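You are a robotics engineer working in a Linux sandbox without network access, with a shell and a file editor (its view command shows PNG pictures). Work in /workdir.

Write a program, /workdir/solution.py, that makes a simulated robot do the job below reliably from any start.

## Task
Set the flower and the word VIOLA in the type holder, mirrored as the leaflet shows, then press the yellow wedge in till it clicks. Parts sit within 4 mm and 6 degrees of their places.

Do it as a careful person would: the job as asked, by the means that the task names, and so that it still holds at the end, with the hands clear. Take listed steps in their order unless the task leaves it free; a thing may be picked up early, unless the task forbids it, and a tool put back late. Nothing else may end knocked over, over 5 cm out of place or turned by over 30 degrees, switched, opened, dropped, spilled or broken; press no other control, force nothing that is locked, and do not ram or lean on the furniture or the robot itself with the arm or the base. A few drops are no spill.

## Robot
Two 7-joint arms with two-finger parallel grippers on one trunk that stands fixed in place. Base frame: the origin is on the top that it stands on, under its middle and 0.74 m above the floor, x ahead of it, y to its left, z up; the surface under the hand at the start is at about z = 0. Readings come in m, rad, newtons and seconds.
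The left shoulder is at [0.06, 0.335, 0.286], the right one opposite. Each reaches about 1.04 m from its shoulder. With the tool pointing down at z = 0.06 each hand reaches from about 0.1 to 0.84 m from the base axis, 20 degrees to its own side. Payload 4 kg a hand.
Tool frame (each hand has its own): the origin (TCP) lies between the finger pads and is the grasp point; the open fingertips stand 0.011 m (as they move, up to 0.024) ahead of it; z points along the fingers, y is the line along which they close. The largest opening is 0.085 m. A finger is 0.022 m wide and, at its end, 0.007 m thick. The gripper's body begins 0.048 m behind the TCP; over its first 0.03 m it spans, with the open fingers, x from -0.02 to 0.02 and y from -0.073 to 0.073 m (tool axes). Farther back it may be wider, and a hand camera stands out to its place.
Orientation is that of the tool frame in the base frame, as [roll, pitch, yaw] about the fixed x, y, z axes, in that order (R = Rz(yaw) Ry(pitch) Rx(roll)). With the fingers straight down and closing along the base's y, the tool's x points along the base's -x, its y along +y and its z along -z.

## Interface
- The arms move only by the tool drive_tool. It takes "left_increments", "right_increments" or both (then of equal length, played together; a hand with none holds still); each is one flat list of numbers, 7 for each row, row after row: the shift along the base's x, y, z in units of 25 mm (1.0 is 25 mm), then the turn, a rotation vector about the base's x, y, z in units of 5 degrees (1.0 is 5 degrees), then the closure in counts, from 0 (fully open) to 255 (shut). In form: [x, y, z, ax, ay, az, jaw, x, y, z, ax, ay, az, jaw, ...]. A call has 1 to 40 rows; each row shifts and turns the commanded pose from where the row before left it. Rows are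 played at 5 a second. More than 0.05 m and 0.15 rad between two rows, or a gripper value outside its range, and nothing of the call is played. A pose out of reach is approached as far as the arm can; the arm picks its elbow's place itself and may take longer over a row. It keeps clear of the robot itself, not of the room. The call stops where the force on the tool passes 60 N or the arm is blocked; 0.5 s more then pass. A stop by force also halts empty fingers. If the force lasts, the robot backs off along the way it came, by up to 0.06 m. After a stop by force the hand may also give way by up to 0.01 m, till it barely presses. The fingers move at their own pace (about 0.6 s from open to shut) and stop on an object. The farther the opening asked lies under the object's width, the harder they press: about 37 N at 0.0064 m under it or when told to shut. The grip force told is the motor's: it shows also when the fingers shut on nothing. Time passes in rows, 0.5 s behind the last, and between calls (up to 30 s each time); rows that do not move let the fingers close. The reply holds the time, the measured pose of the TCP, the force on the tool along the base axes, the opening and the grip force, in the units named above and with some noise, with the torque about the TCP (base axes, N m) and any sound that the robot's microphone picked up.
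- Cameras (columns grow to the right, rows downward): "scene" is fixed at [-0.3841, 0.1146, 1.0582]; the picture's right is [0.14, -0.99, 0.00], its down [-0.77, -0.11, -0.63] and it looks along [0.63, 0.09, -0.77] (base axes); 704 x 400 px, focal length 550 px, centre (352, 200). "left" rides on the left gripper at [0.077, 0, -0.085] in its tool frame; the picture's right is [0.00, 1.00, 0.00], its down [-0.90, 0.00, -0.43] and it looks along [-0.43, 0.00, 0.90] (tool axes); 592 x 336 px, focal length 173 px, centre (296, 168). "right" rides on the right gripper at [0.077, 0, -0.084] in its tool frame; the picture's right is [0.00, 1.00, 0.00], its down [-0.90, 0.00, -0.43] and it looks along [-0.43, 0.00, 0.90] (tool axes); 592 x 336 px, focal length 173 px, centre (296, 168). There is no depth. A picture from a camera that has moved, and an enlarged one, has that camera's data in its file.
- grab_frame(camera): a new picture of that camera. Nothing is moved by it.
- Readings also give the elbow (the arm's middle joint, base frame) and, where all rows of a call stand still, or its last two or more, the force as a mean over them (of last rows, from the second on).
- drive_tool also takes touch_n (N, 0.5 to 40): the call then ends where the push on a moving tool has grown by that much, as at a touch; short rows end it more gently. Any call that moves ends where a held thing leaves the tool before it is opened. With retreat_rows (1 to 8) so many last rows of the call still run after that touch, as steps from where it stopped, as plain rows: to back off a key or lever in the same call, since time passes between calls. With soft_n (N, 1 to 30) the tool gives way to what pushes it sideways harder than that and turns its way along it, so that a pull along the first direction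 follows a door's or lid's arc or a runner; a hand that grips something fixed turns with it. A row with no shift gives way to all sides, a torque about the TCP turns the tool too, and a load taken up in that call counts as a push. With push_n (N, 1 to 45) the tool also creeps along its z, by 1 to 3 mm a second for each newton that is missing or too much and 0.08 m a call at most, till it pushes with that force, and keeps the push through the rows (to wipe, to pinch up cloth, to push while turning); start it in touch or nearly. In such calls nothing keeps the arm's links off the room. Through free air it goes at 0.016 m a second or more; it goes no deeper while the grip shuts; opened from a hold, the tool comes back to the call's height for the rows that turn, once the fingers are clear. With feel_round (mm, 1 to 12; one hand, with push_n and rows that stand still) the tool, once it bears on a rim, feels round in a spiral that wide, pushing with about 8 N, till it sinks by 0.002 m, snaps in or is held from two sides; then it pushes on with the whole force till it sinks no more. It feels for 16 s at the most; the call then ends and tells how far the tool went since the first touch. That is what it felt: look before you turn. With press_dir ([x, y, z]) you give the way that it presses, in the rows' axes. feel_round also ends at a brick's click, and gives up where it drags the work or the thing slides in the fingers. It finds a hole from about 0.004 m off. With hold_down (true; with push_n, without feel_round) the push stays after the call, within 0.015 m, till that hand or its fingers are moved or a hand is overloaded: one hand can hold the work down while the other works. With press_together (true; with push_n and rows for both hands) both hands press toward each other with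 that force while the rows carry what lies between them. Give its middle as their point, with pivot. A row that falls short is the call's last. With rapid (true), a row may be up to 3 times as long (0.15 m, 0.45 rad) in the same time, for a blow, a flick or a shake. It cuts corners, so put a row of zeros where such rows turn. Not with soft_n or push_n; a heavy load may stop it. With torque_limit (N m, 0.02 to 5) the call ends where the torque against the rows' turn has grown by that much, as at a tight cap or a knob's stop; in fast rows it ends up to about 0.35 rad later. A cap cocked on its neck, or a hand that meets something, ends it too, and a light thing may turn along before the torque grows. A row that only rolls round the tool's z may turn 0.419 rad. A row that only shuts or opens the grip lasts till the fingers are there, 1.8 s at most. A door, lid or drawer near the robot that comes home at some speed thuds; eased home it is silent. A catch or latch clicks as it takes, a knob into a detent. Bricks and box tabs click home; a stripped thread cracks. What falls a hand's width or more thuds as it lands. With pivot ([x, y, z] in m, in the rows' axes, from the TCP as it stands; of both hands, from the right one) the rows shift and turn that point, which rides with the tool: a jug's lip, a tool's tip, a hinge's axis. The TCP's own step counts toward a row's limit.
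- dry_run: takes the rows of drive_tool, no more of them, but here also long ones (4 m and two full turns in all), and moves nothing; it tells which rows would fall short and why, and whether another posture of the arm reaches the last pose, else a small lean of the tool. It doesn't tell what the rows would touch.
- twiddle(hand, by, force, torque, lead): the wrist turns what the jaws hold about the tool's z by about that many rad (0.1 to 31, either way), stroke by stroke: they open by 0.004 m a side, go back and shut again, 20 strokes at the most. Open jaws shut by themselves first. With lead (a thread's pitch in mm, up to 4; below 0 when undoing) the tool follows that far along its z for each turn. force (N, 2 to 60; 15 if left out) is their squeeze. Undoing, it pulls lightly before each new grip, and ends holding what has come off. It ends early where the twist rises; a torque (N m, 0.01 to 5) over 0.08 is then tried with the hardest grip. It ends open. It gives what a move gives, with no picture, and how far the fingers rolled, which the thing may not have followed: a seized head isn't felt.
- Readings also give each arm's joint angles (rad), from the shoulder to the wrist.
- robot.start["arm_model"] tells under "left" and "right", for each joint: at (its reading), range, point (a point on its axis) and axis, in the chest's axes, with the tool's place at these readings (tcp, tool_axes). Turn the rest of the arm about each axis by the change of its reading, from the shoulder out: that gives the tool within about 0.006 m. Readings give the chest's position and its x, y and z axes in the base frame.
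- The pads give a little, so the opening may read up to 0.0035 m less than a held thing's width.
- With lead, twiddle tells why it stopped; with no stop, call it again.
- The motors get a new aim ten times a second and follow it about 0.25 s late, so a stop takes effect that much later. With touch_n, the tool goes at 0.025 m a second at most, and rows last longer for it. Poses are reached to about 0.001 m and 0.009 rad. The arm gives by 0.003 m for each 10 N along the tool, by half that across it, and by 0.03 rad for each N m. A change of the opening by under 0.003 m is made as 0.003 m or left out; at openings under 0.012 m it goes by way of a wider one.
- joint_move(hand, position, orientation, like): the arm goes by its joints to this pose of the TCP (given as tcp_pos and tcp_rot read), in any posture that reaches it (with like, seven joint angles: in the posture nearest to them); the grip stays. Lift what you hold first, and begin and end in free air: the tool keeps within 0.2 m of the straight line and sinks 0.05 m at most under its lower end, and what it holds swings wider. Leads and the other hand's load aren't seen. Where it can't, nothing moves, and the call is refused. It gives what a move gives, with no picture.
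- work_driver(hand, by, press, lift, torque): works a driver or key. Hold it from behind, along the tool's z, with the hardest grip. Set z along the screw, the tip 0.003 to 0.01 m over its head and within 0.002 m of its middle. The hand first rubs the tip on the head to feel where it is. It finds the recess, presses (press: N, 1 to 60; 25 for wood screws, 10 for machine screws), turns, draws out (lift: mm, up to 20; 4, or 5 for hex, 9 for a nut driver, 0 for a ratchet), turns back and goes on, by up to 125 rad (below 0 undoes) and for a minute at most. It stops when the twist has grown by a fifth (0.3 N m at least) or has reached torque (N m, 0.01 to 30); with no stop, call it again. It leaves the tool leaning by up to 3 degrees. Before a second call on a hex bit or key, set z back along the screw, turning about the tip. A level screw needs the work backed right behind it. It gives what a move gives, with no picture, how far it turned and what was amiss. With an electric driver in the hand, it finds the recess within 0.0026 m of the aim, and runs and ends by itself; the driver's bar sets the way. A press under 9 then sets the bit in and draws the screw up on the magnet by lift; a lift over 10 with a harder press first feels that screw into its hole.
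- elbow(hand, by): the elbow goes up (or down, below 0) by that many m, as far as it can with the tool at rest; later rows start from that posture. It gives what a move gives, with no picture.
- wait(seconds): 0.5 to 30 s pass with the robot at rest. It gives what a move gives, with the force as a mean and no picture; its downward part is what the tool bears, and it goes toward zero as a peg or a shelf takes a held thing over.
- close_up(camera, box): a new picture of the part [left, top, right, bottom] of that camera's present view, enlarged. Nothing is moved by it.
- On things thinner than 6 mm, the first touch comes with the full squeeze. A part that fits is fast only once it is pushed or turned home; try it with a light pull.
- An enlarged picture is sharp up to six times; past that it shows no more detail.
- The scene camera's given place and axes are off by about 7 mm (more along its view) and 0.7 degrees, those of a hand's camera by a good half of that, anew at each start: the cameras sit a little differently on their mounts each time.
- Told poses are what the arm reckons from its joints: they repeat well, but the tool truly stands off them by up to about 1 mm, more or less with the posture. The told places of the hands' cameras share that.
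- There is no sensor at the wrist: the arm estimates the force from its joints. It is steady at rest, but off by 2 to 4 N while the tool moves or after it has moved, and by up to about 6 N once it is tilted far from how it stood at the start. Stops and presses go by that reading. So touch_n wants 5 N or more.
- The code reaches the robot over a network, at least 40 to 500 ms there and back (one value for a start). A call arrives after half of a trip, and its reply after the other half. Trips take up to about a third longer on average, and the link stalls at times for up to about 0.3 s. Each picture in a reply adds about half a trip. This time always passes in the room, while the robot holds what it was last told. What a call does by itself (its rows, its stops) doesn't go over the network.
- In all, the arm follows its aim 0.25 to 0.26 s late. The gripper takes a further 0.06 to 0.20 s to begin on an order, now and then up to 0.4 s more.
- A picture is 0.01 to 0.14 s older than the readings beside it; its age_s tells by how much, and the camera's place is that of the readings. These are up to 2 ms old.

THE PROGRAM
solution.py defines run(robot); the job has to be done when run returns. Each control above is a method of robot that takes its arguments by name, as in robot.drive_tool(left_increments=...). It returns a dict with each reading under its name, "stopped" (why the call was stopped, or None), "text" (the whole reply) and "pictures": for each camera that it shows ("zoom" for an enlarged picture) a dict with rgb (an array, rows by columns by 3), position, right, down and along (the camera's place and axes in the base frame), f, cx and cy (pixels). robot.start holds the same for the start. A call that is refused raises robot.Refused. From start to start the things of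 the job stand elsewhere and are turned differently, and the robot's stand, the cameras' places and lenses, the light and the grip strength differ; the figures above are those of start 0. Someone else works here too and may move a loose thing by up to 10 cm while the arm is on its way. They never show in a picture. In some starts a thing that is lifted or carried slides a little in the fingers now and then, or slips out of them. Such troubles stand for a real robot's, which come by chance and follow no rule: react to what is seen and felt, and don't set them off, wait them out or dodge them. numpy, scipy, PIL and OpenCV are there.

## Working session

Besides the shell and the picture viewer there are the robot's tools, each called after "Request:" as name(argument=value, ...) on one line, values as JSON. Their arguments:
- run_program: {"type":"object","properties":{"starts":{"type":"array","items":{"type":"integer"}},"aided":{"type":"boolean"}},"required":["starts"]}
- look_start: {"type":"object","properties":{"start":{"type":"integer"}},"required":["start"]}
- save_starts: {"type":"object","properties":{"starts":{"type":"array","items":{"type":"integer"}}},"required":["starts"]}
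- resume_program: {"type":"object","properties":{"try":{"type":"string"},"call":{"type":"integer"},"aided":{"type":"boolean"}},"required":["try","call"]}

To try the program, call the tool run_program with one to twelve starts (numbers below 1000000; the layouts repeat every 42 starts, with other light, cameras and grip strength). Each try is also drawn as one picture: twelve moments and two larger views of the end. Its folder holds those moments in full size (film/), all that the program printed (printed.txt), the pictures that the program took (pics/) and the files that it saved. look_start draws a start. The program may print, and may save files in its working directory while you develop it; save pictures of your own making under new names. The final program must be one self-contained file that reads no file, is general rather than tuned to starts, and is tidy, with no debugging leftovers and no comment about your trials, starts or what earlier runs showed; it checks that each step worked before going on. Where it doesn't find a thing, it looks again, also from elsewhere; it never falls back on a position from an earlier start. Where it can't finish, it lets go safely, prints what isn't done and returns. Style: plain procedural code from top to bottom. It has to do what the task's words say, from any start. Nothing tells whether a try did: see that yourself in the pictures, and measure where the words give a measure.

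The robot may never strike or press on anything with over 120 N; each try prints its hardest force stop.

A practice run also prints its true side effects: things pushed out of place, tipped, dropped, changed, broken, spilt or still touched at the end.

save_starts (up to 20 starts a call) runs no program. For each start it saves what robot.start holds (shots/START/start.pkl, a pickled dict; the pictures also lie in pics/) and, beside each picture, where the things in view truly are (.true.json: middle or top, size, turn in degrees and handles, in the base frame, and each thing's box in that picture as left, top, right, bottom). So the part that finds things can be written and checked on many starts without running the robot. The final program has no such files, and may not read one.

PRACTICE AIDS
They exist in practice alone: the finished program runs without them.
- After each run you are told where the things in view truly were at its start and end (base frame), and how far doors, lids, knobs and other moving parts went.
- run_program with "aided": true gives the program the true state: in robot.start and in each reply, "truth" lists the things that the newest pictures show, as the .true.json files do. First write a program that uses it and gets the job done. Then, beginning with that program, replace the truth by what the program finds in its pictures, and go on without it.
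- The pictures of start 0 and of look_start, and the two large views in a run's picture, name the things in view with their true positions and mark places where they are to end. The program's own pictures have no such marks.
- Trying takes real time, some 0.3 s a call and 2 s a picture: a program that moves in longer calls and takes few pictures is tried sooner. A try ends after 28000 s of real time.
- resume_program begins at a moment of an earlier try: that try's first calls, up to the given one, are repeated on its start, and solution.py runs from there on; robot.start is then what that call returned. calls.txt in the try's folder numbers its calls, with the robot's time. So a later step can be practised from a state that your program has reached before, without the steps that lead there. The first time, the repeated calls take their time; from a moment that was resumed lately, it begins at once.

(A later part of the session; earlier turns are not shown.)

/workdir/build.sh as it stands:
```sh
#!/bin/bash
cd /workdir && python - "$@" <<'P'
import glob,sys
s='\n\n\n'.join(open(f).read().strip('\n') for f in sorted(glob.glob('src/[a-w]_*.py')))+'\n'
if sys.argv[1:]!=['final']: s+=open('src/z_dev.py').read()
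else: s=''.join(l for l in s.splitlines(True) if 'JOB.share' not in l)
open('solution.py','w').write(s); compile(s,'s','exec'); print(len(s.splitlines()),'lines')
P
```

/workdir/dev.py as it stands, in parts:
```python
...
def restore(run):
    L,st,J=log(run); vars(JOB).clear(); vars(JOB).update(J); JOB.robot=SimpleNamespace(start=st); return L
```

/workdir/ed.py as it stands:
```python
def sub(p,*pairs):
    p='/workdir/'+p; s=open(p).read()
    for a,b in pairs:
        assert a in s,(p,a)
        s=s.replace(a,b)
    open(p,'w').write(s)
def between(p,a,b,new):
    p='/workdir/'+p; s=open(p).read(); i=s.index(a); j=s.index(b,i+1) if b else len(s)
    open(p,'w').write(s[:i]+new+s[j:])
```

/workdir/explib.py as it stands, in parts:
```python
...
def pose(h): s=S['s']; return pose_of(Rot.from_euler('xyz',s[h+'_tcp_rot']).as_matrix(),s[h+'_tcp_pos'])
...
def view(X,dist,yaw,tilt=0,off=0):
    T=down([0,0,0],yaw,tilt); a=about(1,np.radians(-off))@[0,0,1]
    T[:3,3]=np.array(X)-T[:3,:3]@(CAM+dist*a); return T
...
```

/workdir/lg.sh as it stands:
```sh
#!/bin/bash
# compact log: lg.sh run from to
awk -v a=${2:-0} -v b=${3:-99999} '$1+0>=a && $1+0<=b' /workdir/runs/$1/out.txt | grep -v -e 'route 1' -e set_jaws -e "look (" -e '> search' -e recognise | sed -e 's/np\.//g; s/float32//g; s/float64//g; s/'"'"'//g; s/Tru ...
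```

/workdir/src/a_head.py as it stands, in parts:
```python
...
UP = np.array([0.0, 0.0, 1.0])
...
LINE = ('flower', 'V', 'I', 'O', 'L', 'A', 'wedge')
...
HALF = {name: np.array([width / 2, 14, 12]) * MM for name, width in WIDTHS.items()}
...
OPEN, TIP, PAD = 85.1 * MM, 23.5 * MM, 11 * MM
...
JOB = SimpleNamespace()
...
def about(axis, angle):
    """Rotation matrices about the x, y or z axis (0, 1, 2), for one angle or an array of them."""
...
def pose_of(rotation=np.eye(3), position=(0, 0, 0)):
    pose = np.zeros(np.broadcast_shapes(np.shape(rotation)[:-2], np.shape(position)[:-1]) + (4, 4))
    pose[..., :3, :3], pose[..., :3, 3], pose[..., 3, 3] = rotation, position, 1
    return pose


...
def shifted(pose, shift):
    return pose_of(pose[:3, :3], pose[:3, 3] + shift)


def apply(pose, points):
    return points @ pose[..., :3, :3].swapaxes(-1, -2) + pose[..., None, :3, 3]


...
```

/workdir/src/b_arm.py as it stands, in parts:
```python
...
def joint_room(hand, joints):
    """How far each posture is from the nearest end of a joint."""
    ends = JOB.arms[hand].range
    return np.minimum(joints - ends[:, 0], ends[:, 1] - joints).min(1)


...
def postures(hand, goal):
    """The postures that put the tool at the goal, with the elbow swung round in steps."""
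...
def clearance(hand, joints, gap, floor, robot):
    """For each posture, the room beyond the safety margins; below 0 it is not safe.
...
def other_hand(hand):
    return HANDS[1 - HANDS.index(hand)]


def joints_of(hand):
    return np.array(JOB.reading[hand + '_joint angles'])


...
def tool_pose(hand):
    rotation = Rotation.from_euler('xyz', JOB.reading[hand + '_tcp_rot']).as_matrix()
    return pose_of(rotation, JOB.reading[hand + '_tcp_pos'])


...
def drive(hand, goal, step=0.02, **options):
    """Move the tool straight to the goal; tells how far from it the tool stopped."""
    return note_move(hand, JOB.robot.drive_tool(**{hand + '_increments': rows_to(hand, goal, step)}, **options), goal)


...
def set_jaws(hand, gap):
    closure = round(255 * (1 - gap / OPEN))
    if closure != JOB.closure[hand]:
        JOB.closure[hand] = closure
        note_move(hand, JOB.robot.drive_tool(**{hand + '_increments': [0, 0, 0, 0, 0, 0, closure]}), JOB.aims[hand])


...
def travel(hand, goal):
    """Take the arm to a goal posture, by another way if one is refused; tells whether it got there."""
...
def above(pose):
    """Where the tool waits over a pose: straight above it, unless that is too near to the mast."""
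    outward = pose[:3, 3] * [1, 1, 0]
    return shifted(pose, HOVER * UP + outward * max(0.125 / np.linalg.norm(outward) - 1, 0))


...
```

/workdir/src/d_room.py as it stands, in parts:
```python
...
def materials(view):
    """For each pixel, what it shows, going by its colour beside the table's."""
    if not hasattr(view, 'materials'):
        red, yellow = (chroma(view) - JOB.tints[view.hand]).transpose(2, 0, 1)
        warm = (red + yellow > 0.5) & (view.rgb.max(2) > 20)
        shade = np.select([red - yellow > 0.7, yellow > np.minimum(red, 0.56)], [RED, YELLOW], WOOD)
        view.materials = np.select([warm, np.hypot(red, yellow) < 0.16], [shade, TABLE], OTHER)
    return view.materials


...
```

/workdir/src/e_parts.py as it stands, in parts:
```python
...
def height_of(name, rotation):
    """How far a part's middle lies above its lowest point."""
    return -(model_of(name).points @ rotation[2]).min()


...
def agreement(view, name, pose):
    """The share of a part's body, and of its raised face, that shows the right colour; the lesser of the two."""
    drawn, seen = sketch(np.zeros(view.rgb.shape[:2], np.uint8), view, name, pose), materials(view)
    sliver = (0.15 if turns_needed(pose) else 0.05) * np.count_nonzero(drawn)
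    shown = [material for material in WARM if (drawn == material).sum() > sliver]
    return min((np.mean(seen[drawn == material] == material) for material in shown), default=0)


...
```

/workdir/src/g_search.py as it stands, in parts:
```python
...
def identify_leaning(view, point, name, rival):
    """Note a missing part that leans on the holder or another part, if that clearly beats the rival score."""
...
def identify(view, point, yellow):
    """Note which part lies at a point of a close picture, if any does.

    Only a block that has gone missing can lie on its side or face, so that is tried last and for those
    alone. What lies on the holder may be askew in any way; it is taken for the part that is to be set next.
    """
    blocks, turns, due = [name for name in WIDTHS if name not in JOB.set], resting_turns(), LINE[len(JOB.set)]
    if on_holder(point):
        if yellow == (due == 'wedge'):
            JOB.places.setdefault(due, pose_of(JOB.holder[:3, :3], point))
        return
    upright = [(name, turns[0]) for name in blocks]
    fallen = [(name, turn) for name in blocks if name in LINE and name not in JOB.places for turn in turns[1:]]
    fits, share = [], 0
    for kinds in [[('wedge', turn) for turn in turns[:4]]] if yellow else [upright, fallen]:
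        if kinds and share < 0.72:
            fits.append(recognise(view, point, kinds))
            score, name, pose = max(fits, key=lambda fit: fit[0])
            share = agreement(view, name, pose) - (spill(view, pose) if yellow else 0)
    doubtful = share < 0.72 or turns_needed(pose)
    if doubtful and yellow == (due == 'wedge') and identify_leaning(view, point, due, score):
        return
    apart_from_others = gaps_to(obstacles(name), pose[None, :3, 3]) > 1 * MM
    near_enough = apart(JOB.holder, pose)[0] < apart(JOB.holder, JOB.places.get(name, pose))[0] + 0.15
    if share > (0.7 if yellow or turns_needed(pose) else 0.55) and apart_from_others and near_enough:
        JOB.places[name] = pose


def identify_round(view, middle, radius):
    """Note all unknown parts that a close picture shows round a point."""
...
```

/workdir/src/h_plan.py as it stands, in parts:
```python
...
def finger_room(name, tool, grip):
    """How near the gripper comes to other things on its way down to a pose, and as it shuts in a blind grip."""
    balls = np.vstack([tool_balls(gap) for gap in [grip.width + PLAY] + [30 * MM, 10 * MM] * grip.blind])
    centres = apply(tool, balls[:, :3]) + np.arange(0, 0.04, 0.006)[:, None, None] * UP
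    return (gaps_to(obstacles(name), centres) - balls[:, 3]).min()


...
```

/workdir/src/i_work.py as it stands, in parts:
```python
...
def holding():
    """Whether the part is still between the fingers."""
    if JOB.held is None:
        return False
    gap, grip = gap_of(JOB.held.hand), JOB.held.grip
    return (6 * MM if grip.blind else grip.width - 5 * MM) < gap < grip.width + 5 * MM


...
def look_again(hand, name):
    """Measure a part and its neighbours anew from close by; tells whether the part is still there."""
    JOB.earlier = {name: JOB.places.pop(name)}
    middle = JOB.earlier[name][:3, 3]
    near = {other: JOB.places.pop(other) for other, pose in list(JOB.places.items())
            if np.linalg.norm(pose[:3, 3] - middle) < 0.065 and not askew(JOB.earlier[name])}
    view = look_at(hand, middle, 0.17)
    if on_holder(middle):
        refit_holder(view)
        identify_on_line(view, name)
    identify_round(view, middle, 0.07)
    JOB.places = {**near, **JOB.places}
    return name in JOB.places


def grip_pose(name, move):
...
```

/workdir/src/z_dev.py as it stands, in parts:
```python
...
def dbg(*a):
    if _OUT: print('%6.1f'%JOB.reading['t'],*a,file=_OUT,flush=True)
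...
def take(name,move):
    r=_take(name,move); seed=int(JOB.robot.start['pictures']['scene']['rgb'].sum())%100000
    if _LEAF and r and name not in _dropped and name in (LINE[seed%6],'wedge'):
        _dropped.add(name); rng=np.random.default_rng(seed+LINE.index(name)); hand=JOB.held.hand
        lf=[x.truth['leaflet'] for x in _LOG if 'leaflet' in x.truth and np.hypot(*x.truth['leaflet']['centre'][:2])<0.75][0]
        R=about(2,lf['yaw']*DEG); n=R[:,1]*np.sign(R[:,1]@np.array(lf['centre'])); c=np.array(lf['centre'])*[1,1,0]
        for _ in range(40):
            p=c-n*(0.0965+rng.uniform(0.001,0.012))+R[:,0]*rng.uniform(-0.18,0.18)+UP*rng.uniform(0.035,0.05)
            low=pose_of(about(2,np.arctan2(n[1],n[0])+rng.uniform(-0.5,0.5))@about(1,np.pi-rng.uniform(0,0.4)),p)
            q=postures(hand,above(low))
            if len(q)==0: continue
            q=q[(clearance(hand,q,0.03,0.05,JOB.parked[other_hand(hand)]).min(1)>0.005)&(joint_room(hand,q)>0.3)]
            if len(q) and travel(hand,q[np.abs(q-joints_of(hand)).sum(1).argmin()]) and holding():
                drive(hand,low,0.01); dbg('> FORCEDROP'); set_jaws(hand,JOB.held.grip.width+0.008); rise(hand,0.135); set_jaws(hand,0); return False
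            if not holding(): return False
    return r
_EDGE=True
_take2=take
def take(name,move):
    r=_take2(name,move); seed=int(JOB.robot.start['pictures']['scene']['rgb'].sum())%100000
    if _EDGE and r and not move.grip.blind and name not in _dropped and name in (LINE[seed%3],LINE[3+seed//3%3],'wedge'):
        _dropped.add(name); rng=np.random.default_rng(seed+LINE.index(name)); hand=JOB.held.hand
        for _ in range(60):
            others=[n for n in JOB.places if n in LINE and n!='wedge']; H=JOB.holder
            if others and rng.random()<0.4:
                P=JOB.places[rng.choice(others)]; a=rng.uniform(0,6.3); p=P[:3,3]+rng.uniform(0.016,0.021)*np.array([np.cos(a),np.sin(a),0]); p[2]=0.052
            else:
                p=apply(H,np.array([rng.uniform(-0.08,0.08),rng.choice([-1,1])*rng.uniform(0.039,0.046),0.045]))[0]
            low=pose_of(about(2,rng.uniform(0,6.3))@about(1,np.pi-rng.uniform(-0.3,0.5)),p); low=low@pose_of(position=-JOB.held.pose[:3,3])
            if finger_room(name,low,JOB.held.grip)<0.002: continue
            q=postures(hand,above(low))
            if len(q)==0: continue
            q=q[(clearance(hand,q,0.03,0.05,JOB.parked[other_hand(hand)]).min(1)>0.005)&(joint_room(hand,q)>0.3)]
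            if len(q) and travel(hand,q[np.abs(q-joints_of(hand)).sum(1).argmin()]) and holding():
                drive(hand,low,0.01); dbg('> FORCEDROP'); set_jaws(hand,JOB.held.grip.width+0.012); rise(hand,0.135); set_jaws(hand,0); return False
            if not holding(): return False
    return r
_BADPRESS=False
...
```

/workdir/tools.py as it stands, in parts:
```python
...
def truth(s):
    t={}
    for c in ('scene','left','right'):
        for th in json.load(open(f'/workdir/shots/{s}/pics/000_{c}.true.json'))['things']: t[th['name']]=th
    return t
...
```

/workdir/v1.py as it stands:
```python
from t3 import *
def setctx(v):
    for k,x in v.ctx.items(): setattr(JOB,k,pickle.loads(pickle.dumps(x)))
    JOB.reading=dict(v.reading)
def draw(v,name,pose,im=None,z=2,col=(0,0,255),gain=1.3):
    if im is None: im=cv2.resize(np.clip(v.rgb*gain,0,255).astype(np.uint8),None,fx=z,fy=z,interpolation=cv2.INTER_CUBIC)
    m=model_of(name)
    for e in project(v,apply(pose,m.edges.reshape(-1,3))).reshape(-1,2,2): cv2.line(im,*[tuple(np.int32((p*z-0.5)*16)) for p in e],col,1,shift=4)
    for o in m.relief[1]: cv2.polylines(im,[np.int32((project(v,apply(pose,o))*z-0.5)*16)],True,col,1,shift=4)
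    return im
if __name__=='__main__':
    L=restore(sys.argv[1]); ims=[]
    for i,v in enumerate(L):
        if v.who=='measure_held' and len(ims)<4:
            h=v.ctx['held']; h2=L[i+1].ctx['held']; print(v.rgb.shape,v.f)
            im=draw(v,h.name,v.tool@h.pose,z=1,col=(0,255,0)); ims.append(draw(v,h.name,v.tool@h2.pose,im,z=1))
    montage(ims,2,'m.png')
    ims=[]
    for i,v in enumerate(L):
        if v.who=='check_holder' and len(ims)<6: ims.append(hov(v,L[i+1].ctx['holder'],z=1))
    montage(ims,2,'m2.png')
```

View /workdir/m.png

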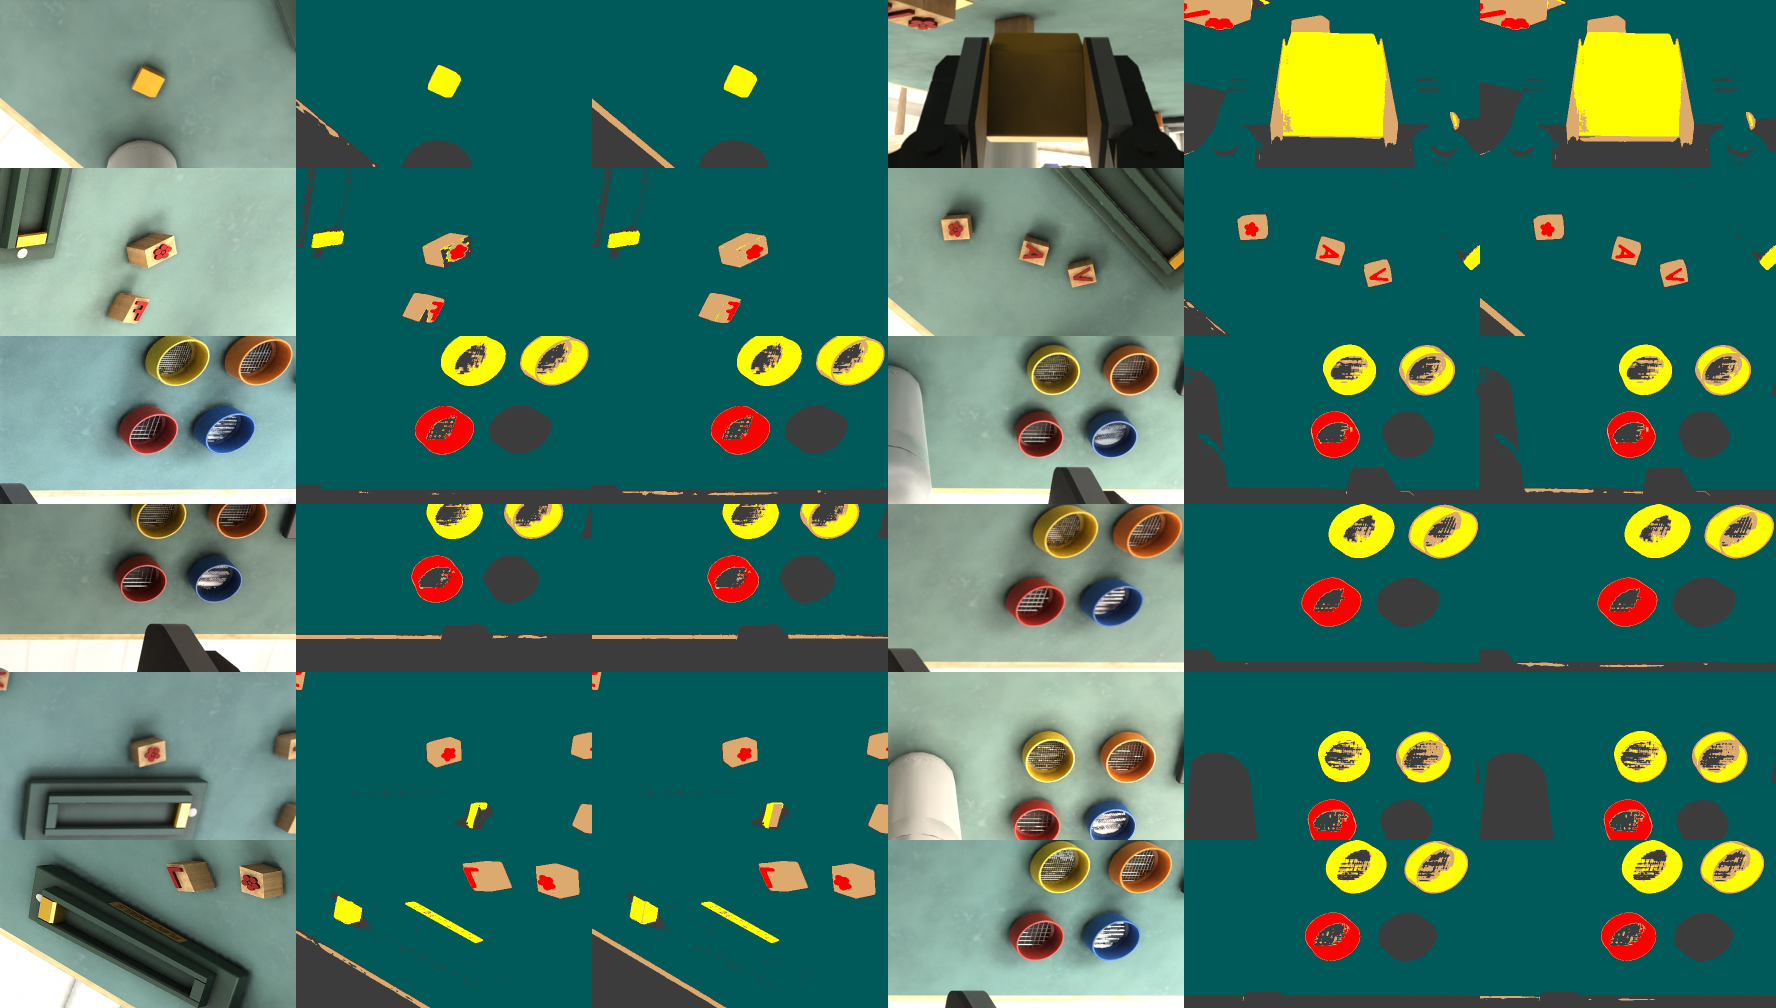

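```bash
cd /workdir; sed -n 24,42p src/f_holder.py; python - <<'E'
from ed import *
sub('src/d_room.py',
('''    """For each pixel, what it shows, going by its colour beside the table's."""''',
'''    """For each pixel, what it shows, going by its colour beside the table's; overexposed red reads too low."""'''),
('''        warm = (red + yellow > 0.5)''','''        red = np.where((view.rgb[..., 0] > 248) & (yellow > 0.15), np.maximum(red, 0.4), red)
        warm = (red + yellow > 0.5)'''))
sub('src/i_work.py',
('''    JOB.places = {**near, **JOB.places}
''','''    JOB.places = {**near, **JOB.places}
    if near and name not in JOB.places:
        identify_round(view, middle, 0.07)
'''))
E
./build.sh; cat > t75.py <<'E'
from v1 import *
for run,t0,t1,name in (('061_start144',40,72,'flower'),('061_start148',715,770,'wedge')):
    L=restore(run)
    for v in [v for v in L if t0<v.t<t1 and v.who=='look_again'][:3]:
        setctx(v); vars(v).pop('materials',None); JOB.earlier={}; prev=[w for w in L if w.t<v.t][-1]
        P=np.array(v.truth[{'flower':'flower block','wedge':'yellow wedge'}[name]]['centre'])
        JOB.places={n:p for n,p in {**prev.ctx['places'],**JOB.places}.items() if n!=name}
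        identify_round(v,P,0.07); p=JOB.places.get(name); print(v.name,ps(p),P,p is not None and agreement(v,name,p))
E
python t75.py
```

```text
    The spots lie on the brass stop, on and beside the white dot and on the letters already set.
    """
    seen, light = materials(view), view.rgb.min(2)
    brass, covered = np.isin(seen, WARM) | (view.rgb[..., 0] > 220), np.zeros(seen.shape, np.uint8)
    if JOB.held:
        covered = cv2.dilate(sketch(covered, view, JOB.held.name, view.tool @ JOB.held.pose), disc(3))
    marks = [(grid((70, 77), (-12, 0, 12), [RIM / MM]) * MM, np.where(brass, 0 if JOB.set else 1, -1)),
             (grid((87, 91), (-2, 2), [17]) * MM, np.where(light > 1.5 * np.median(light), 1, -1)),
             (grid((90, 93), (-10, 10), [17]) * MM, np.where(brass, -1, 0))]
    marks += [(apply(slot_of(name), model_of(name).strokes), np.where(seen == RED, 1, -1))
              for name in JOB.set if FACES[name]]
    scores = np.zeros(len(poses))
    for points, gains in marks:
        points = points.reshape(-1, 3)
        points = points[in_sight(view, apply(JOB.holder, points) + 0.5 * MM * UP, holder_solids())]
        scores += sample(gains * (covered == 0), project(view, apply(poses, points))).sum(1)
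    return scores

1704 lines
17l (290.5 -229.6 11.8|0.0 0.0 -147.4) [ 0.291 -0.229  0.013] 0.8996627318718381
27l (290.0 -229.9 11.8|0.0 0.0 -147.6) [ 0.291 -0.229  0.013] 0.9093220338983051
98l (101.9 130.7 7.7|127.6 -90.0 0.0) [0.102 0.132 0.008] 0.9504083439929155
101l (102.3 130.9 7.7|127.4 -90.0 0.0) [0.102 0.132 0.008] 0.942626222310916
104l (102.1 130.9 7.7|127.3 -90.0 0.0) [0.102 0.132 0.008] 0.9478049767347765<sys>:0: UserWarning: Gimbal lock detected. Setting third angle to zero since it is not possible to uniquely determine all angles.
```

```bash
cd /workdir; python - <<'E'
from ed import *
between('src/z_dev.py',"            if others and rng.random()<0.4:","            q=postures(hand,above(low))\n            if len(q)==0: continue\n            q=q[(clearance(hand,q,0.03,0.05,JOB.parked[other_hand(hand)]).min(1)>0.005)&(joint_room(hand,q)>0.3)]\n            if len(q) and travel(hand,q[np.abs(q-joints_of(hand)).sum(1).argmin()]) and holding():\n                drive(hand,low,0.01); dbg('> FORCEDROP'); set_jaws(hand,JOB.held.grip.width+0.012)",
"""            if others and rng.random()<0.4:
                o=rng.choice(others); P=JOB.places[o]; ax=rng.integers(2); d=P[:3,ax]*rng.choice([-1,1]); p=P[:3,3]+d*(HALF[o][ax]+0.0185)
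            else:
                s=rng.choice([-1,1]); d=H[:3,1]*s; p=apply(H,np.array([rng.uniform(-0.08,0.08),s*0.053,0]))[0]
            if np.hypot(*p[:2])<0.17: continue
            side=np.cross(UP,d); jaw=Rotation.from_rotvec(UP*rng.uniform(-0.3,0.3)).apply(side)*rng.choice([-1,1])
            now=tool_pose(hand)[:3,:3]; R=about(2,np.arctan2(jaw[1],jaw[0])-np.arctan2(now[1,1],now[0,1]))@now
            R=Rotation.from_rotvec(-side*rng.uniform(0.4,0.7)).as_matrix()@R
            if R[2,2]>-0.6: continue
            p[2]=height_of(name,R@JOB.held.pose[:3,:3])+0.002
            low=pose_of(R,p)@pose_of(position=-JOB.held.pose[:3,3])
            if finger_room(name,low,JOB.held.grip)<0.002 or apply(low,np.array([(-PAD,0,TIP),(PAD,0,TIP)]))[:,2].min()<0.002: continue
""")
sub('src/z_dev.py',("drive(hand,low,0.01); dbg('> FORCEDROP'); set_jaws(hand,JOB.held.grip.width+0.012)","drive(hand,shifted(low,0.03*UP)); drive(hand,low,0.004,touch_n=6); dbg('> FORCEDROP'); set_jaws(hand,JOB.held.grip.width+0.009)"),
("        for _ in range(60):\n            others","        for _ in range(150):\n            others"))
E
./build.sh
```

```text
1710 lines
```

Request:
run_program(starts=[151,152,153,154,155,156], aided=true)

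```text
start 151: the program ran to its end; ended at 646 s after 341 calls; force stops 0; side effects: none; picture: runs/062_start151/film.png
truly, at the start (base frame, m): type holder middle [0.179, 0.001, 0.014], turned 174.0 degrees; flower block middle [0.249, -0.215, 0.013], turned 72.0 degrees; letter v block middle [0.243, 0.121, 0.013], turned -26.0 degrees; letter i block middle [0.255, -0.086, 0.013], turned -130.0 degrees; letter o block middle [0.28, -0.147, 0.013], turned 118.0 degrees; letter l block middle [0.209, -0.116, 0.013], turned 167.0 degrees; letter a block middle [0.174, -0.216, 0.013], turned -164.0 degrees; yellow wedge middle [0.321, 0.15, 0.008], turned -34.0 degrees; leaflet middle [0.566, -0.133, 0.133], turned -81.0 degrees; letter f block middle [0.178, -0.28, 0.013], turned -96.0 degrees
truly, at the end (base frame, m): type holder middle [0.179, 0.001, 0.014], turned 174.0 degrees; flower block middle [0.123, 0.007, 0.029], turned 174.0 degrees; letter v block middle [0.144, 0.004, 0.029], turned 174.0 degrees; letter i block middle [0.161, 0.003, 0.029], turned -6.0 degrees; letter o block middle [0.178, 0.001, 0.029], turned 174.0 degrees; letter l block middle [0.198, 0.0, 0.029], turned 174.0 degrees; letter a block middle [0.218, -0.003, 0.029], turned 175.0 degrees; yellow wedge middle [0.238, -0.005, 0.031], turned -6.0 degrees
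The I slipped out of the fingers and is sought again.
The L slipped out of the fingers and is sought again.
The wedge slipped out of the fingers and is sought again.
The line is set and the wedge has clicked.

start 152: the program ran to its end; ended at 475 s after 293 calls; force stops 0; side effects: none; picture: runs/062_start152/film.png
truly, at the start (base frame, m): type holder middle [0.219, -0.062, 0.014], turned -94.0 degrees; flower block middle [0.312, -0.048, 0.013], turned -40.0 degrees; letter v block middle [0.225, 0.12, 0.013], turned 162.0 degrees; letter i block middle [-0.022, -0.168, 0.013], turned 111.0 degrees; letter o block middle [0.123, 0.033, 0.013], turned 110.0 degrees; letter l block middle [0.116, -0.069, 0.013], turned -156.0 degrees; letter a block middle [0.279, -0.194, 0.013], turned 3.0 degrees; yellow wedge middle [0.321, 0.075, 0.008], turned 77.0 degrees; leaflet middle [0.542, -0.075, 0.133], turned -104.0 degrees; letter f block middle [0.178, -0.28, 0.013], turned -96.0 degrees; letter t block middle [0.178, 0.14, 0.013], turned -86.0 degrees
truly, at the end (base frame, m): type holder middle [0.219, -0.062, 0.014], turned -94.0 degrees; flower block middle [0.216, -0.118, 0.029], turned -94.0 degrees; letter v block middle [0.217, -0.097, 0.029], turned -94.0 degrees; letter i block middle [0.218, -0.08, 0.029], turned 86.0 degrees; letter o block middle [0.22, -0.063, 0.029], turned 86.0 degrees; letter l block middle [0.22, -0.043, 0.029], turned -94.0 degrees; letter a block middle [0.222, -0.024, 0.029], turned -94.0 degrees; yellow wedge middle [0.223, -0.003, 0.031], turned 86.0 degrees
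The flower slipped out of the fingers and is sought again.
The L slipped out of the fingers and is sought again.
The wedge slipped out of the fingers and is sought again.
The line is set and the wedge has clicked.

start 153: the program ran to its end; ended at 618 s after 362 calls; force stops 0; side effects: none; picture: runs/062_start153/film.png
truly, at the start (base frame, m): type holder middle [0.339, 0.273, 0.014], turned -146.0 degrees; flower block middle [0.189, 0.334, 0.013], turned -21.0 degrees; letter v block middle [0.244, 0.306, 0.013], turned 93.0 degrees; letter i block middle [0.133, -0.042, 0.013], turned -7.0 degrees; letter o block middle [0.164, 0.266, 0.013], turned -15.0 degrees; letter l block middle [0.378, 0.159, 0.013], turned 124.0 degrees; letter a block middle [0.243, 0.164, 0.013], turned -125.0 degrees; yellow wedge middle [0.123, 0.164, 0.008], turned -117.0 degrees; leaflet middle [0.49, 0.003, 0.133], turned -144.0 degrees; letter t block middle [0.437, 0.398, 0.013], turned -131.0 degrees; letter f block middle [0.14, 0.1, 0.013], turned -141.0 degrees
truly, at the end (base frame, m): type holder middle [0.339, 0.273, 0.014], turned -146.0 degrees; flower block middle [0.292, 0.242, 0.029], turned -146.0 degrees; letter v block middle [0.31, 0.253, 0.029], turned -146.0 degrees; letter i block middle [0.324, 0.263, 0.029], turned -146.0 degrees; letter o block middle [0.339, 0.273, 0.029], turned -146.0 degrees; letter l block middle [0.355, 0.284, 0.029], turned -146.0 degrees; letter a block middle [0.371, 0.295, 0.029], turned -146.0 degrees; yellow wedge middle [0.388, 0.307, 0.031], turned -145.0 degrees
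The I slipped out of the fingers and is sought again.
The L slipped out of the fingers and is sought again.
The wedge slipped out of the fingers and is sought again.
The line is set and the wedge has clicked.

start 154: the program ran to its end; ended at 497 s after 322 calls; force stops 0; side effects: none; picture: runs/062_start154/film.png
truly, at the start (base frame, m): type holder middle [0.203, 0.154, 0.014], turned -98.0 degrees; flower block middle [0.309, 0.194, 0.013], turned -147.0 degrees; letter v block middle [0.314, 0.139, 0.013], turned 125.0 degrees; letter i block middle [0.234, -0.075, 0.013], turned -177.0 degrees; letter o block middle [0.181, 0.438, 0.013], turned 81.0 degrees; letter l block middle [0.117, 0.157, 0.013], turned 85.0 degrees; letter a block middle [0.085, 0.029, 0.013], turned -76.0 degrees; yellow wedge middle [0.068, 0.139, 0.008], turned -84.0 degrees; leaflet middle [0.505, 0.252, 0.133], turned -92.0 degrees; letter f block middle [0.178, -0.03, 0.013], turned -96.0 degrees; letter t block middle [0.178, 0.39, 0.013], turned -86.0 degrees
truly, at the end (base frame, m): type holder middle [0.203, 0.154, 0.014], turned -98.0 degrees; flower block middle [0.195, 0.098, 0.029], turned -97.0 degrees; letter v block middle [0.198, 0.119, 0.029], turned -97.0 degrees; letter i block middle [0.2, 0.136, 0.029], turned -97.0 degrees; letter o block middle [0.203, 0.153, 0.029], turned 83.0 degrees; letter l block middle [0.205, 0.173, 0.029], turned -97.0 degrees; letter a block middle [0.208, 0.192, 0.029], turned -97.0 degrees; yellow wedge middle [0.21, 0.212, 0.031], turned -97.0 degrees
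The flower slipped out of the fingers and is sought again.
The V slipped out of the fingers and is sought again.
The V slipped out of the fingers and is sought again.
The A slipped out of the fingers and is sought again.
The wedge slipped out of the fingers and is sought again.
The line is set and the wedge has clicked.

start 155: the program ran to its end; ended at 758 s after 407 calls; force stops 0; side effects: none; picture: runs/062_start155/film.png
truly, at the start (base frame, m): type holder middle [0.275, 0.501, 0.014], turned -24.0 degrees; flower block middle [0.28, 0.202, 0.013], turned -122.0 degrees; letter v block middle [0.248, 0.095, 0.013], turned -92.0 degrees; letter i block middle [0.161, 0.022, 0.013], turned 72.0 degrees; letter o block middle [0.176, 0.155, 0.013], turned -151.0 degrees; letter l block middle [0.423, 0.191, 0.013], turned -68.0 degrees; yellow wedge middle [0.293, 0.384, 0.008], turned -76.0 degrees; leaflet middle [0.584, 0.052, 0.133], turned -89.0 degrees; letter f block middle [0.178, -0.03, 0.013], turned -96.0 degrees; letter t block middle [0.178, 0.39, 0.013], turned -86.0 degrees
truly, at the end (base frame, m): type holder middle [0.275, 0.501, 0.014], turned -24.0 degrees; flower block middle [0.327, 0.478, 0.029], turned -24.0 degrees; letter v block middle [0.307, 0.486, 0.029], turned -24.0 degrees; letter i block middle [0.292, 0.493, 0.029], turned 156.0 degrees; letter o block middle [0.276, 0.5, 0.029], turned 156.0 degrees; letter l block middle [0.257, 0.508, 0.029], turned -23.0 degrees; letter a block middle [0.24, 0.517, 0.029], turned -24.0 degrees; yellow wedge middle [0.221, 0.525, 0.031], turned 156.0 degrees
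The flower slipped out of the fingers and is sought again.
The I slipped out of the fingers and is sought again.
The I slipped out of the fingers and is sought again.
The I slipped out of the fingers and is sought again.
The I slipped out of the fingers and is sought again.
The O slipped out of the fingers and is sought again.
The wedge slipped out of the fingers and is sought again.
The line is set and the wedge has clicked.

start 156: the program ran to its end; ended at 560 s after 333 calls; force stops 0; side effects: none; picture: runs/062_start156/film.png
truly, at the start (base frame, m): type holder middle [0.166, -0.128, 0.014], turned -106.0 degrees; flower block middle [0.291, -0.047, 0.013], turned -17.0 degrees; letter v block middle [0.304, -0.221, 0.013], turned 116.0 degrees; letter i block middle [0.334, -0.143, 0.013], turned 92.0 degrees; letter o block middle [0.036, -0.245, 0.013], turned -169.0 degrees; letter l block middle [0.288, -0.138, 0.013], turned -124.0 degrees; letter a block middle [0.234, -0.31, 0.013], turned 15.0 degrees; yellow wedge middle [0.252, 0.066, 0.008], turned -109.0 degrees; leaflet middle [0.535, -0.095, 0.133], turned -103.0 degrees; letter f block middle [0.178, -0.38, 0.013], turned -96.0 degrees
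truly, at the end (base frame, m): type holder middle [0.166, -0.128, 0.014], turned -106.0 degrees; flower block middle [0.151, -0.182, 0.029], turned -106.0 degrees; letter v block middle [0.157, -0.161, 0.029], turned -106.0 degrees; letter i block middle [0.162, -0.146, 0.029], turned -106.0 degrees; letter o block middle [0.166, -0.129, 0.029], turned -106.0 degrees; letter l block middle [0.172, -0.11, 0.029], turned -106.0 degrees; letter a block middle [0.177, -0.091, 0.029], turned -106.0 degrees; yellow wedge middle [0.183, -0.071, 0.031], turned 74.0 degrees
The flower slipped out of the fingers and is sought again.
The L slipped out of the fingers and is sought again.
The wedge slipped out of the fingers and is sought again.
The line is set and the wedge has clicked.
```

```bash
cd /workdir; python sm.py 062 | sed -e 's/>inspect\( ok([^)]*)\)*/>insp/g; s/ h-\?[0-9.]*//g; s/ slid([^)]*)//g; s/ok([^)]*)/ok/g; s/>press_wedge.*END/END/' | grep -e FORCE -e start | cut -c1-260; grep -c "identify_leaning.*True" runs/062_*/out.txt; cat > t76.py <<'E'
from v1 import *
import re
TN={v:k for k,v in NM.items()}
for run in sorted(glob.glob('runs/062_*')):
    L=restore(run[5:]); o=[]
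    for l in open(run+'/out.txt'):
        if 'FORCEDROP' in l:
            t=float(l.split()[0]); v=[v for v in L if v.t>t and v.who=='look_again'][0]; n=LINE[len(v.ctx['set'])]; tr=v.truth.get(TN[n]); o.append((n,tr and (round(tr['tilt']),tr['centre'][2])))
    print(run,o)
E
python t76.py
```

```text
062_start151  NOFIT fl0:-0.2/-0.0 Vr0:-0.4/-0.0
  135:I[r 0] >FORCEDROP 181:[lx 0 BLIND45] notake 199:[l 0>0] 234:[r 50>-40] 290:[l 0] ok Ol0:-0.5/0.0
  366:L[l 0] >FORCEDROP 389:[l 0] ok Al0:-0.5/-0.33
  453:w[lx 0>0] >FORCEDROP 485:[lx 0>0] notake 495:[rx 0>0] 535:[r -40>50] 583:[l 0] ok END t646.0 cpu81
062_start152 
  27:f[l 0] >FORCEDROP 70:[l 0] ok Vl10:-0.7/-0.0 Il0:-0.2/-0.32 Or-30:0.3/-0.78
  204:L[l 10] notake 226:[l -10] notake 237:[l 0] >FORCEDROP 260:[l 0] ok Al0:0.2/0.0
  327:w[l -40>50] >FORCEDROP 360:[l 0>0] 387:[l -40>50] 430:[l 0] ok END t475.3 cpu56
062_start153  fr-10:-1.1/0.0 Vr0:-1.0/-0.33
  121:I[l 0] >FORCEDROP 168:[lx 0 BLIND45] >put_aside >review >insp 216:[l -40>50] 255:[l 0] ok Or-10:-0.4/-1.04
  332:L[l 0] >FORCEDROP 365:[r 10] DQ ok
  457:w[r -40>50] >FORCEDROP 496:[l 0>0] 533:[l -40>50] 572:[l 0] ok END t617.9 cpu62
062_start154 
  24:f[r 0] >FORCEDROP 68:[r 20] ok
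  292:A[rx 20>20] >FORCEDROP 333:[r 0] ok
  360:w[r 0>0] >FORCEDROP 384:[r 0>0] 411:[r -40>50] 450:[r 0] ok END t496.8 cpu57
062_start155 
  29:f[l 0] >FORCEDROP 81:[l 20] ok Vl-10:-0.5/-0.35
  268:O[l -30] >FORCEDROP 298:[lx 0 BLIND45] >put_aside >review >insp 358:[r -40>50] 408:[l 0] ok Ll0:-0.1/-0.33
  528:w[lx 10>10] >FORCEDROP 583:[lx -10>-10] notake 601:[l -20] SLIP notake 618:[l -30] notake 620:[rx 40>40] 657:[l -40>50] 704:[l 0] ok END t757.7 cpu70
062_start156 
  25:f[l 10] >FORCEDROP 78:[l 0] ok Vl0:0.2/0.0 Il0:1.4/-0.97
  238:L[l 0] >FORCEDROP 258:[lx 0 BLIND45] >put_aside >review >insp 309:[l 0] ok Al0:-0.4/0.0
  377:w[r -40>50] notake 410:[l -40>50] notake 430:[l -40>50] >FORCEDROP 461:[r -40>50] 502:[l 0] ok END t559.7 cpu86
runs/062_start151/out.txt:1
runs/062_start152/out.txt:0
runs/062_start153/out.txt:2
runs/062_start154/out.txt:0
runs/062_start155/out.txt:2
runs/062_start156/out.txt:2
runs/062_start151 [('I', (54, 0.012)), ('L', (0, 0.013)), ('wedge', (90, 0.008))]
runs/062_start152 [('flower', (0, 0.013)), ('L', (0, 0.013)), ('wedge', (90, 0.008))]
runs/062_start153 [('I', (45, 0.013)), ('L', (0, 0.013)), ('wedge', (90, 0.008))]
runs/062_start154 [('flower', (0, 0.013)), ('A', (0, 0.013)), ('wedge', (90, 0.008))]
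runs/062_start155 [('flower', (0, 0.013)), ('O', (51, 0.017)), ('wedge', (90, 0.008))]
runs/062_start156 [('flower', (0, 0.013)), ('L', (38, 0.015)), ('wedge', (90, 0.008))]
```

```bash
cd /workdir; W=150 ./lg.sh 062_start152 204 240 | grep -v -e travel -e fit_holder -e leaning| head -14; echo; W=150 ./lg.sh 062_start156 377 432 | grep -v -e travel -e fit_holder -e leaning | head -16; sed -i 's/^_EDGE=True/_EDGE=False/' src/z_dev.py; ./build.sh final; awk 'length>120' solution.py; grep -niE 'truth|dbg|pickle|open\(' solution.py; python -m pyflakes solution.py 2>&1 | head; diff /tmp/solution_final_v4.py solution.py
```

```text
 204.2 seat True 
 204.2 seen_set (O, True, [0.89, -0.78, -0.29], TE(0.7 1.0|0.3) z14.0) 
 204.2 next_move (L, left, sets, 28, 10, 10, (113.7 -69.0 11.7|-0.0 -0.0 -156.0), (221.0 -41.6 28.0|0.0 -0.0 -93.7), 2.1) 
 216.3 identify [114.0, -69.0] False None [(L, (114.1 -69.2 11.8|-0.0 -0.0 -155.8), 0.92, TE(-1.9 -0.2|0.2) z13.0)]
 220.6 drive (l, z37.3, err, [-0.4, 0.3, -0.1], F, [-0.4, 0.0, 0.9], gap, 0.0368, , {touch_n: 7}) 
 225.5 take (L, False) 
 225.5 next_move (L, left, sets, 28, -10, -10, (114.1 -69.2 11.8|-0.0 -0.0 -155.8), (221.0 -41.6 28.0|0.0 -0.0 -93.7), 2.0) 
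 236.7 take (L, False) 
 236.7 identify [104.0, -722.0] True None []
 236.7 identify [122.0, -164.0] False None [(L, (122.1 -163.6 11.8|0.0 -0.0 -162.8), 0.85, TE(0.1 0.4|0.2) z13.0)]
 236.7 next_move (L, left, sets, 28, 0, 0, (122.1 -163.6 11.8|0.0 -0.0 -162.8), (221.0 -41.6 28.0|0.0 -0.0 -93.7), 0.8) 

 377.3 seat True 
 377.3 seen_set (A, True, [0.87, 0.0, 0.0], TE(0.3 -1.2|-0.1) z14.0) 
 377.3 next_move (wedge, right, STAGE, 28, -40, 50, (255.1 67.0 7.8|-109.5 -90.0 0.0), (300.0 -0.0 14.8|0.0 0.0 90.0), 4.2) cpu 9.5
 388.3 route 2 
 400.9 identify [255.0, 75.0] True None [(wedge, (252.3 66.8 7.8|-109.1 -90.0 0.0), 0.97, TE(0.3 0.8|-0.1) z8.0)]
 405.1 drive (r, z26.8, err, [-0.0, -0.1, -0.2], F, [1.3, 2.6, 1.4], gap, 0.0372, , {touch_n: 7}) 
 410.0 take (wedge, False) 
 410.0 next_move (wedge, left, STAGE, 28, -40, 50, (252.3 66.8 7.8|-109.1 -90.0 0.0), (350.0 100.0 14.8|0.0 0.0 -150.0), 4.6) cpu 9.1
 429.5 take (wedge, False) 
 429.5 identify [182.0, 97.0] True None [(wedge, (173.9 89.4 7.7|-141.9 -90.0 0.0), 0.98, TE(0.9 1.4|0.1) z8.0)]
 429.5 next_move (wedge, left, STAGE, 28, -40, 50, (173.9 89.4 7.7|-141.9 -90.0 0.0), (350.0 100.0 14.8|0.0 0.0 -150.0), 3.8) cpu 9.6
1541 lines
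python3.13: No module named pyflakes
540c540
<     """For each pixel, what it shows, going by its colour beside the table's."""
---
>     """For each pixel, what it shows, going by its colour beside the table's; overexposed red reads too low."""
542a543
>         red = np.where((view.rgb[..., 0] > 248) & (yellow > 0.15), np.maximum(red, 0.4), red)
847a849,854
> def leaning_turns():
>     """The ways to stand on an edge or a corner."""
>     ups = [up for up in product((-1, 0, 1), repeat=3) if np.count_nonzero(up) > 1]
>     return [Rotation.align_vectors([UP], [up])[0].as_matrix() for up in ups]
> 
> 
859a867,871
> def askew(pose):
>     """Whether a part in this pose leans on something or lies on the holder."""
>     return np.abs(pose[2, :3]).max() < 0.95 or on_holder(pose[:3, 3])
> 
> 
884a897,906
> def identify_leaning(view, point, name, rival):
>     """Note a missing part that leans on the holder or another part, if that clearly beats the rival score."""
>     if name in JOB.places or gaps_to(obstacles(name), point[None]) > 22 * MM:
>         return False
>     score, _, pose = recognise(view, point, [(name, turn) for turn in leaning_turns()])
>     if score > max(1.12 * rival, 500 * MM ** 2) and agreement(view, name, pose) > 0.5:
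>         JOB.places[name] = pose
>     return name in JOB.places
> 
> 
891c913
<     blocks, turns = [name for name in WIDTHS if name not in JOB.set], resting_turns()
---
>     blocks, turns, due = [name for name in WIDTHS if name not in JOB.set], resting_turns(), LINE[len(JOB.set)]
893,895c915,916
<         name = LINE[len(JOB.set)]
<         if yellow == (name == 'wedge'):
<             JOB.places.setdefault(name, pose_of(JOB.holder[:3, :3], point))
---
>         if yellow == (due == 'wedge'):
>             JOB.places.setdefault(due, pose_of(JOB.holder[:3, :3], point))
903c924
<             _, name, pose = max(fits, key=lambda fit: fit[0])
---
>             score, name, pose = max(fits, key=lambda fit: fit[0])
904a926,928
>     doubtful = share < 0.72 or turns_needed(pose)
>     if doubtful and yellow == (due == 'wedge') and identify_leaning(view, point, due, score):
>         return
1146c1170
<     The jaws rather shut along the y of the pose; after each miss, the other direction is preferred.
---
>     The jaws rather shut along the y of the pose than aslant; after each miss, the other direction is preferred.
1149c1173
<     for quarter, tilt, width in product(range(4), np.arange(-30, 31, 15) * DEG, (45, 36, 28)):
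---
>     for yaw, tilt, width in product(range(0, 360, 30), np.arange(-30, 31, 15) * DEG, (45, 36, 28)):
1151c1175,1176
<             tip = pose_of(about(2, quarter * 90 * DEG)) @ pose_of(about(1, np.pi + tilt), np.multiply(shift, MM))
---
>             tip = pose_of(about(2, yaw * DEG)) @ pose_of(about(1, np.pi + tilt), np.multiply(shift, MM))
>             cost = (abs(shift[0]) + shift[2] - width) / 8 + 5 * ((yaw + 90 * JOB.misses) % 180 > 0)
1153c1178
<                                    cost=(abs(shift[0]) + shift[2] - width) / 8 + 5 * ((quarter + JOB.misses) % 2))
---
>                                    cost=cost)
1193c1218
<             if np.linalg.norm(pose[:3, 3] - middle) < 0.065}
---
>             if np.linalg.norm(pose[:3, 3] - middle) < 0.065 and not askew(JOB.earlier[name])}
1199a1225,1226
>     if near and name not in JOB.places:
>         identify_round(view, middle, 0.07)
1434c1461
<     if on_holder(JOB.places[name][:3, 3]):
---
>     if askew(JOB.places[name]):
```

```bash
cd /workdir; python - <<'E'
from ed import *
sub('src/g_search.py',("Only a block that has gone missing can lie on its side or face, so that is tried last and for those\n    alone.","Only a part that has gone missing can have fallen over or lean, so that is tried last and for those\n    alone."))
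E
./build.sh final; awk 'length>120' solution.py; cp solution.py /tmp/solution_final_v5.py; rm -rf /tmp/src_bak9; cp -r src /tmp/src_bak9; sed -n 897,934p solution.py
```

```text
1541 lines
def identify_leaning(view, point, name, rival):
    """Note a missing part that leans on the holder or another part, if that clearly beats the rival score."""
    if name in JOB.places or gaps_to(obstacles(name), point[None]) > 22 * MM:
        return False
    score, _, pose = recognise(view, point, [(name, turn) for turn in leaning_turns()])
    if score > max(1.12 * rival, 500 * MM ** 2) and agreement(view, name, pose) > 0.5:
        JOB.places[name] = pose
    return name in JOB.places


def identify(view, point, yellow):
    """Note which part lies at a point of a close picture, if any does.

    Only a part that has gone missing can have fallen over or lean, so that is tried last and for those
    alone. What lies on the holder may be askew in any way; it is taken for the part that is to be set next.
    """
    blocks, turns, due = [name for name in WIDTHS if name not in JOB.set], resting_turns(), LINE[len(JOB.set)]
    if on_holder(point):
        if yellow == (due == 'wedge'):
            JOB.places.setdefault(due, pose_of(JOB.holder[:3, :3], point))
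        return
    upright = [(name, turns[0]) for name in blocks]
    fallen = [(name, turn) for name in blocks if name in LINE and name not in JOB.places for turn in turns[1:]]
    fits, share = [], 0
    for kinds in [[('wedge', turn) for turn in turns[:4]]] if yellow else [upright, fallen]:
        if kinds and share < 0.72:
            fits.append(recognise(view, point, kinds))
            score, name, pose = max(fits, key=lambda fit: fit[0])
            share = agreement(view, name, pose) - (spill(view, pose) if yellow else 0)
    doubtful = share < 0.72 or turns_needed(pose)
    if doubtful and yellow == (due == 'wedge') and identify_leaning(view, point, due, score):
        return
    apart_from_others = gaps_to(obstacles(name), pose[None, :3, 3]) > 1 * MM
    near_enough = apart(JOB.holder, pose)[0] < apart(JOB.holder, JOB.places.get(name, pose))[0] + 0.15
    if share > (0.7 if yellow or turns_needed(pose) else 0.55) and apart_from_others and near_enough:
        JOB.places[name] = pose
```

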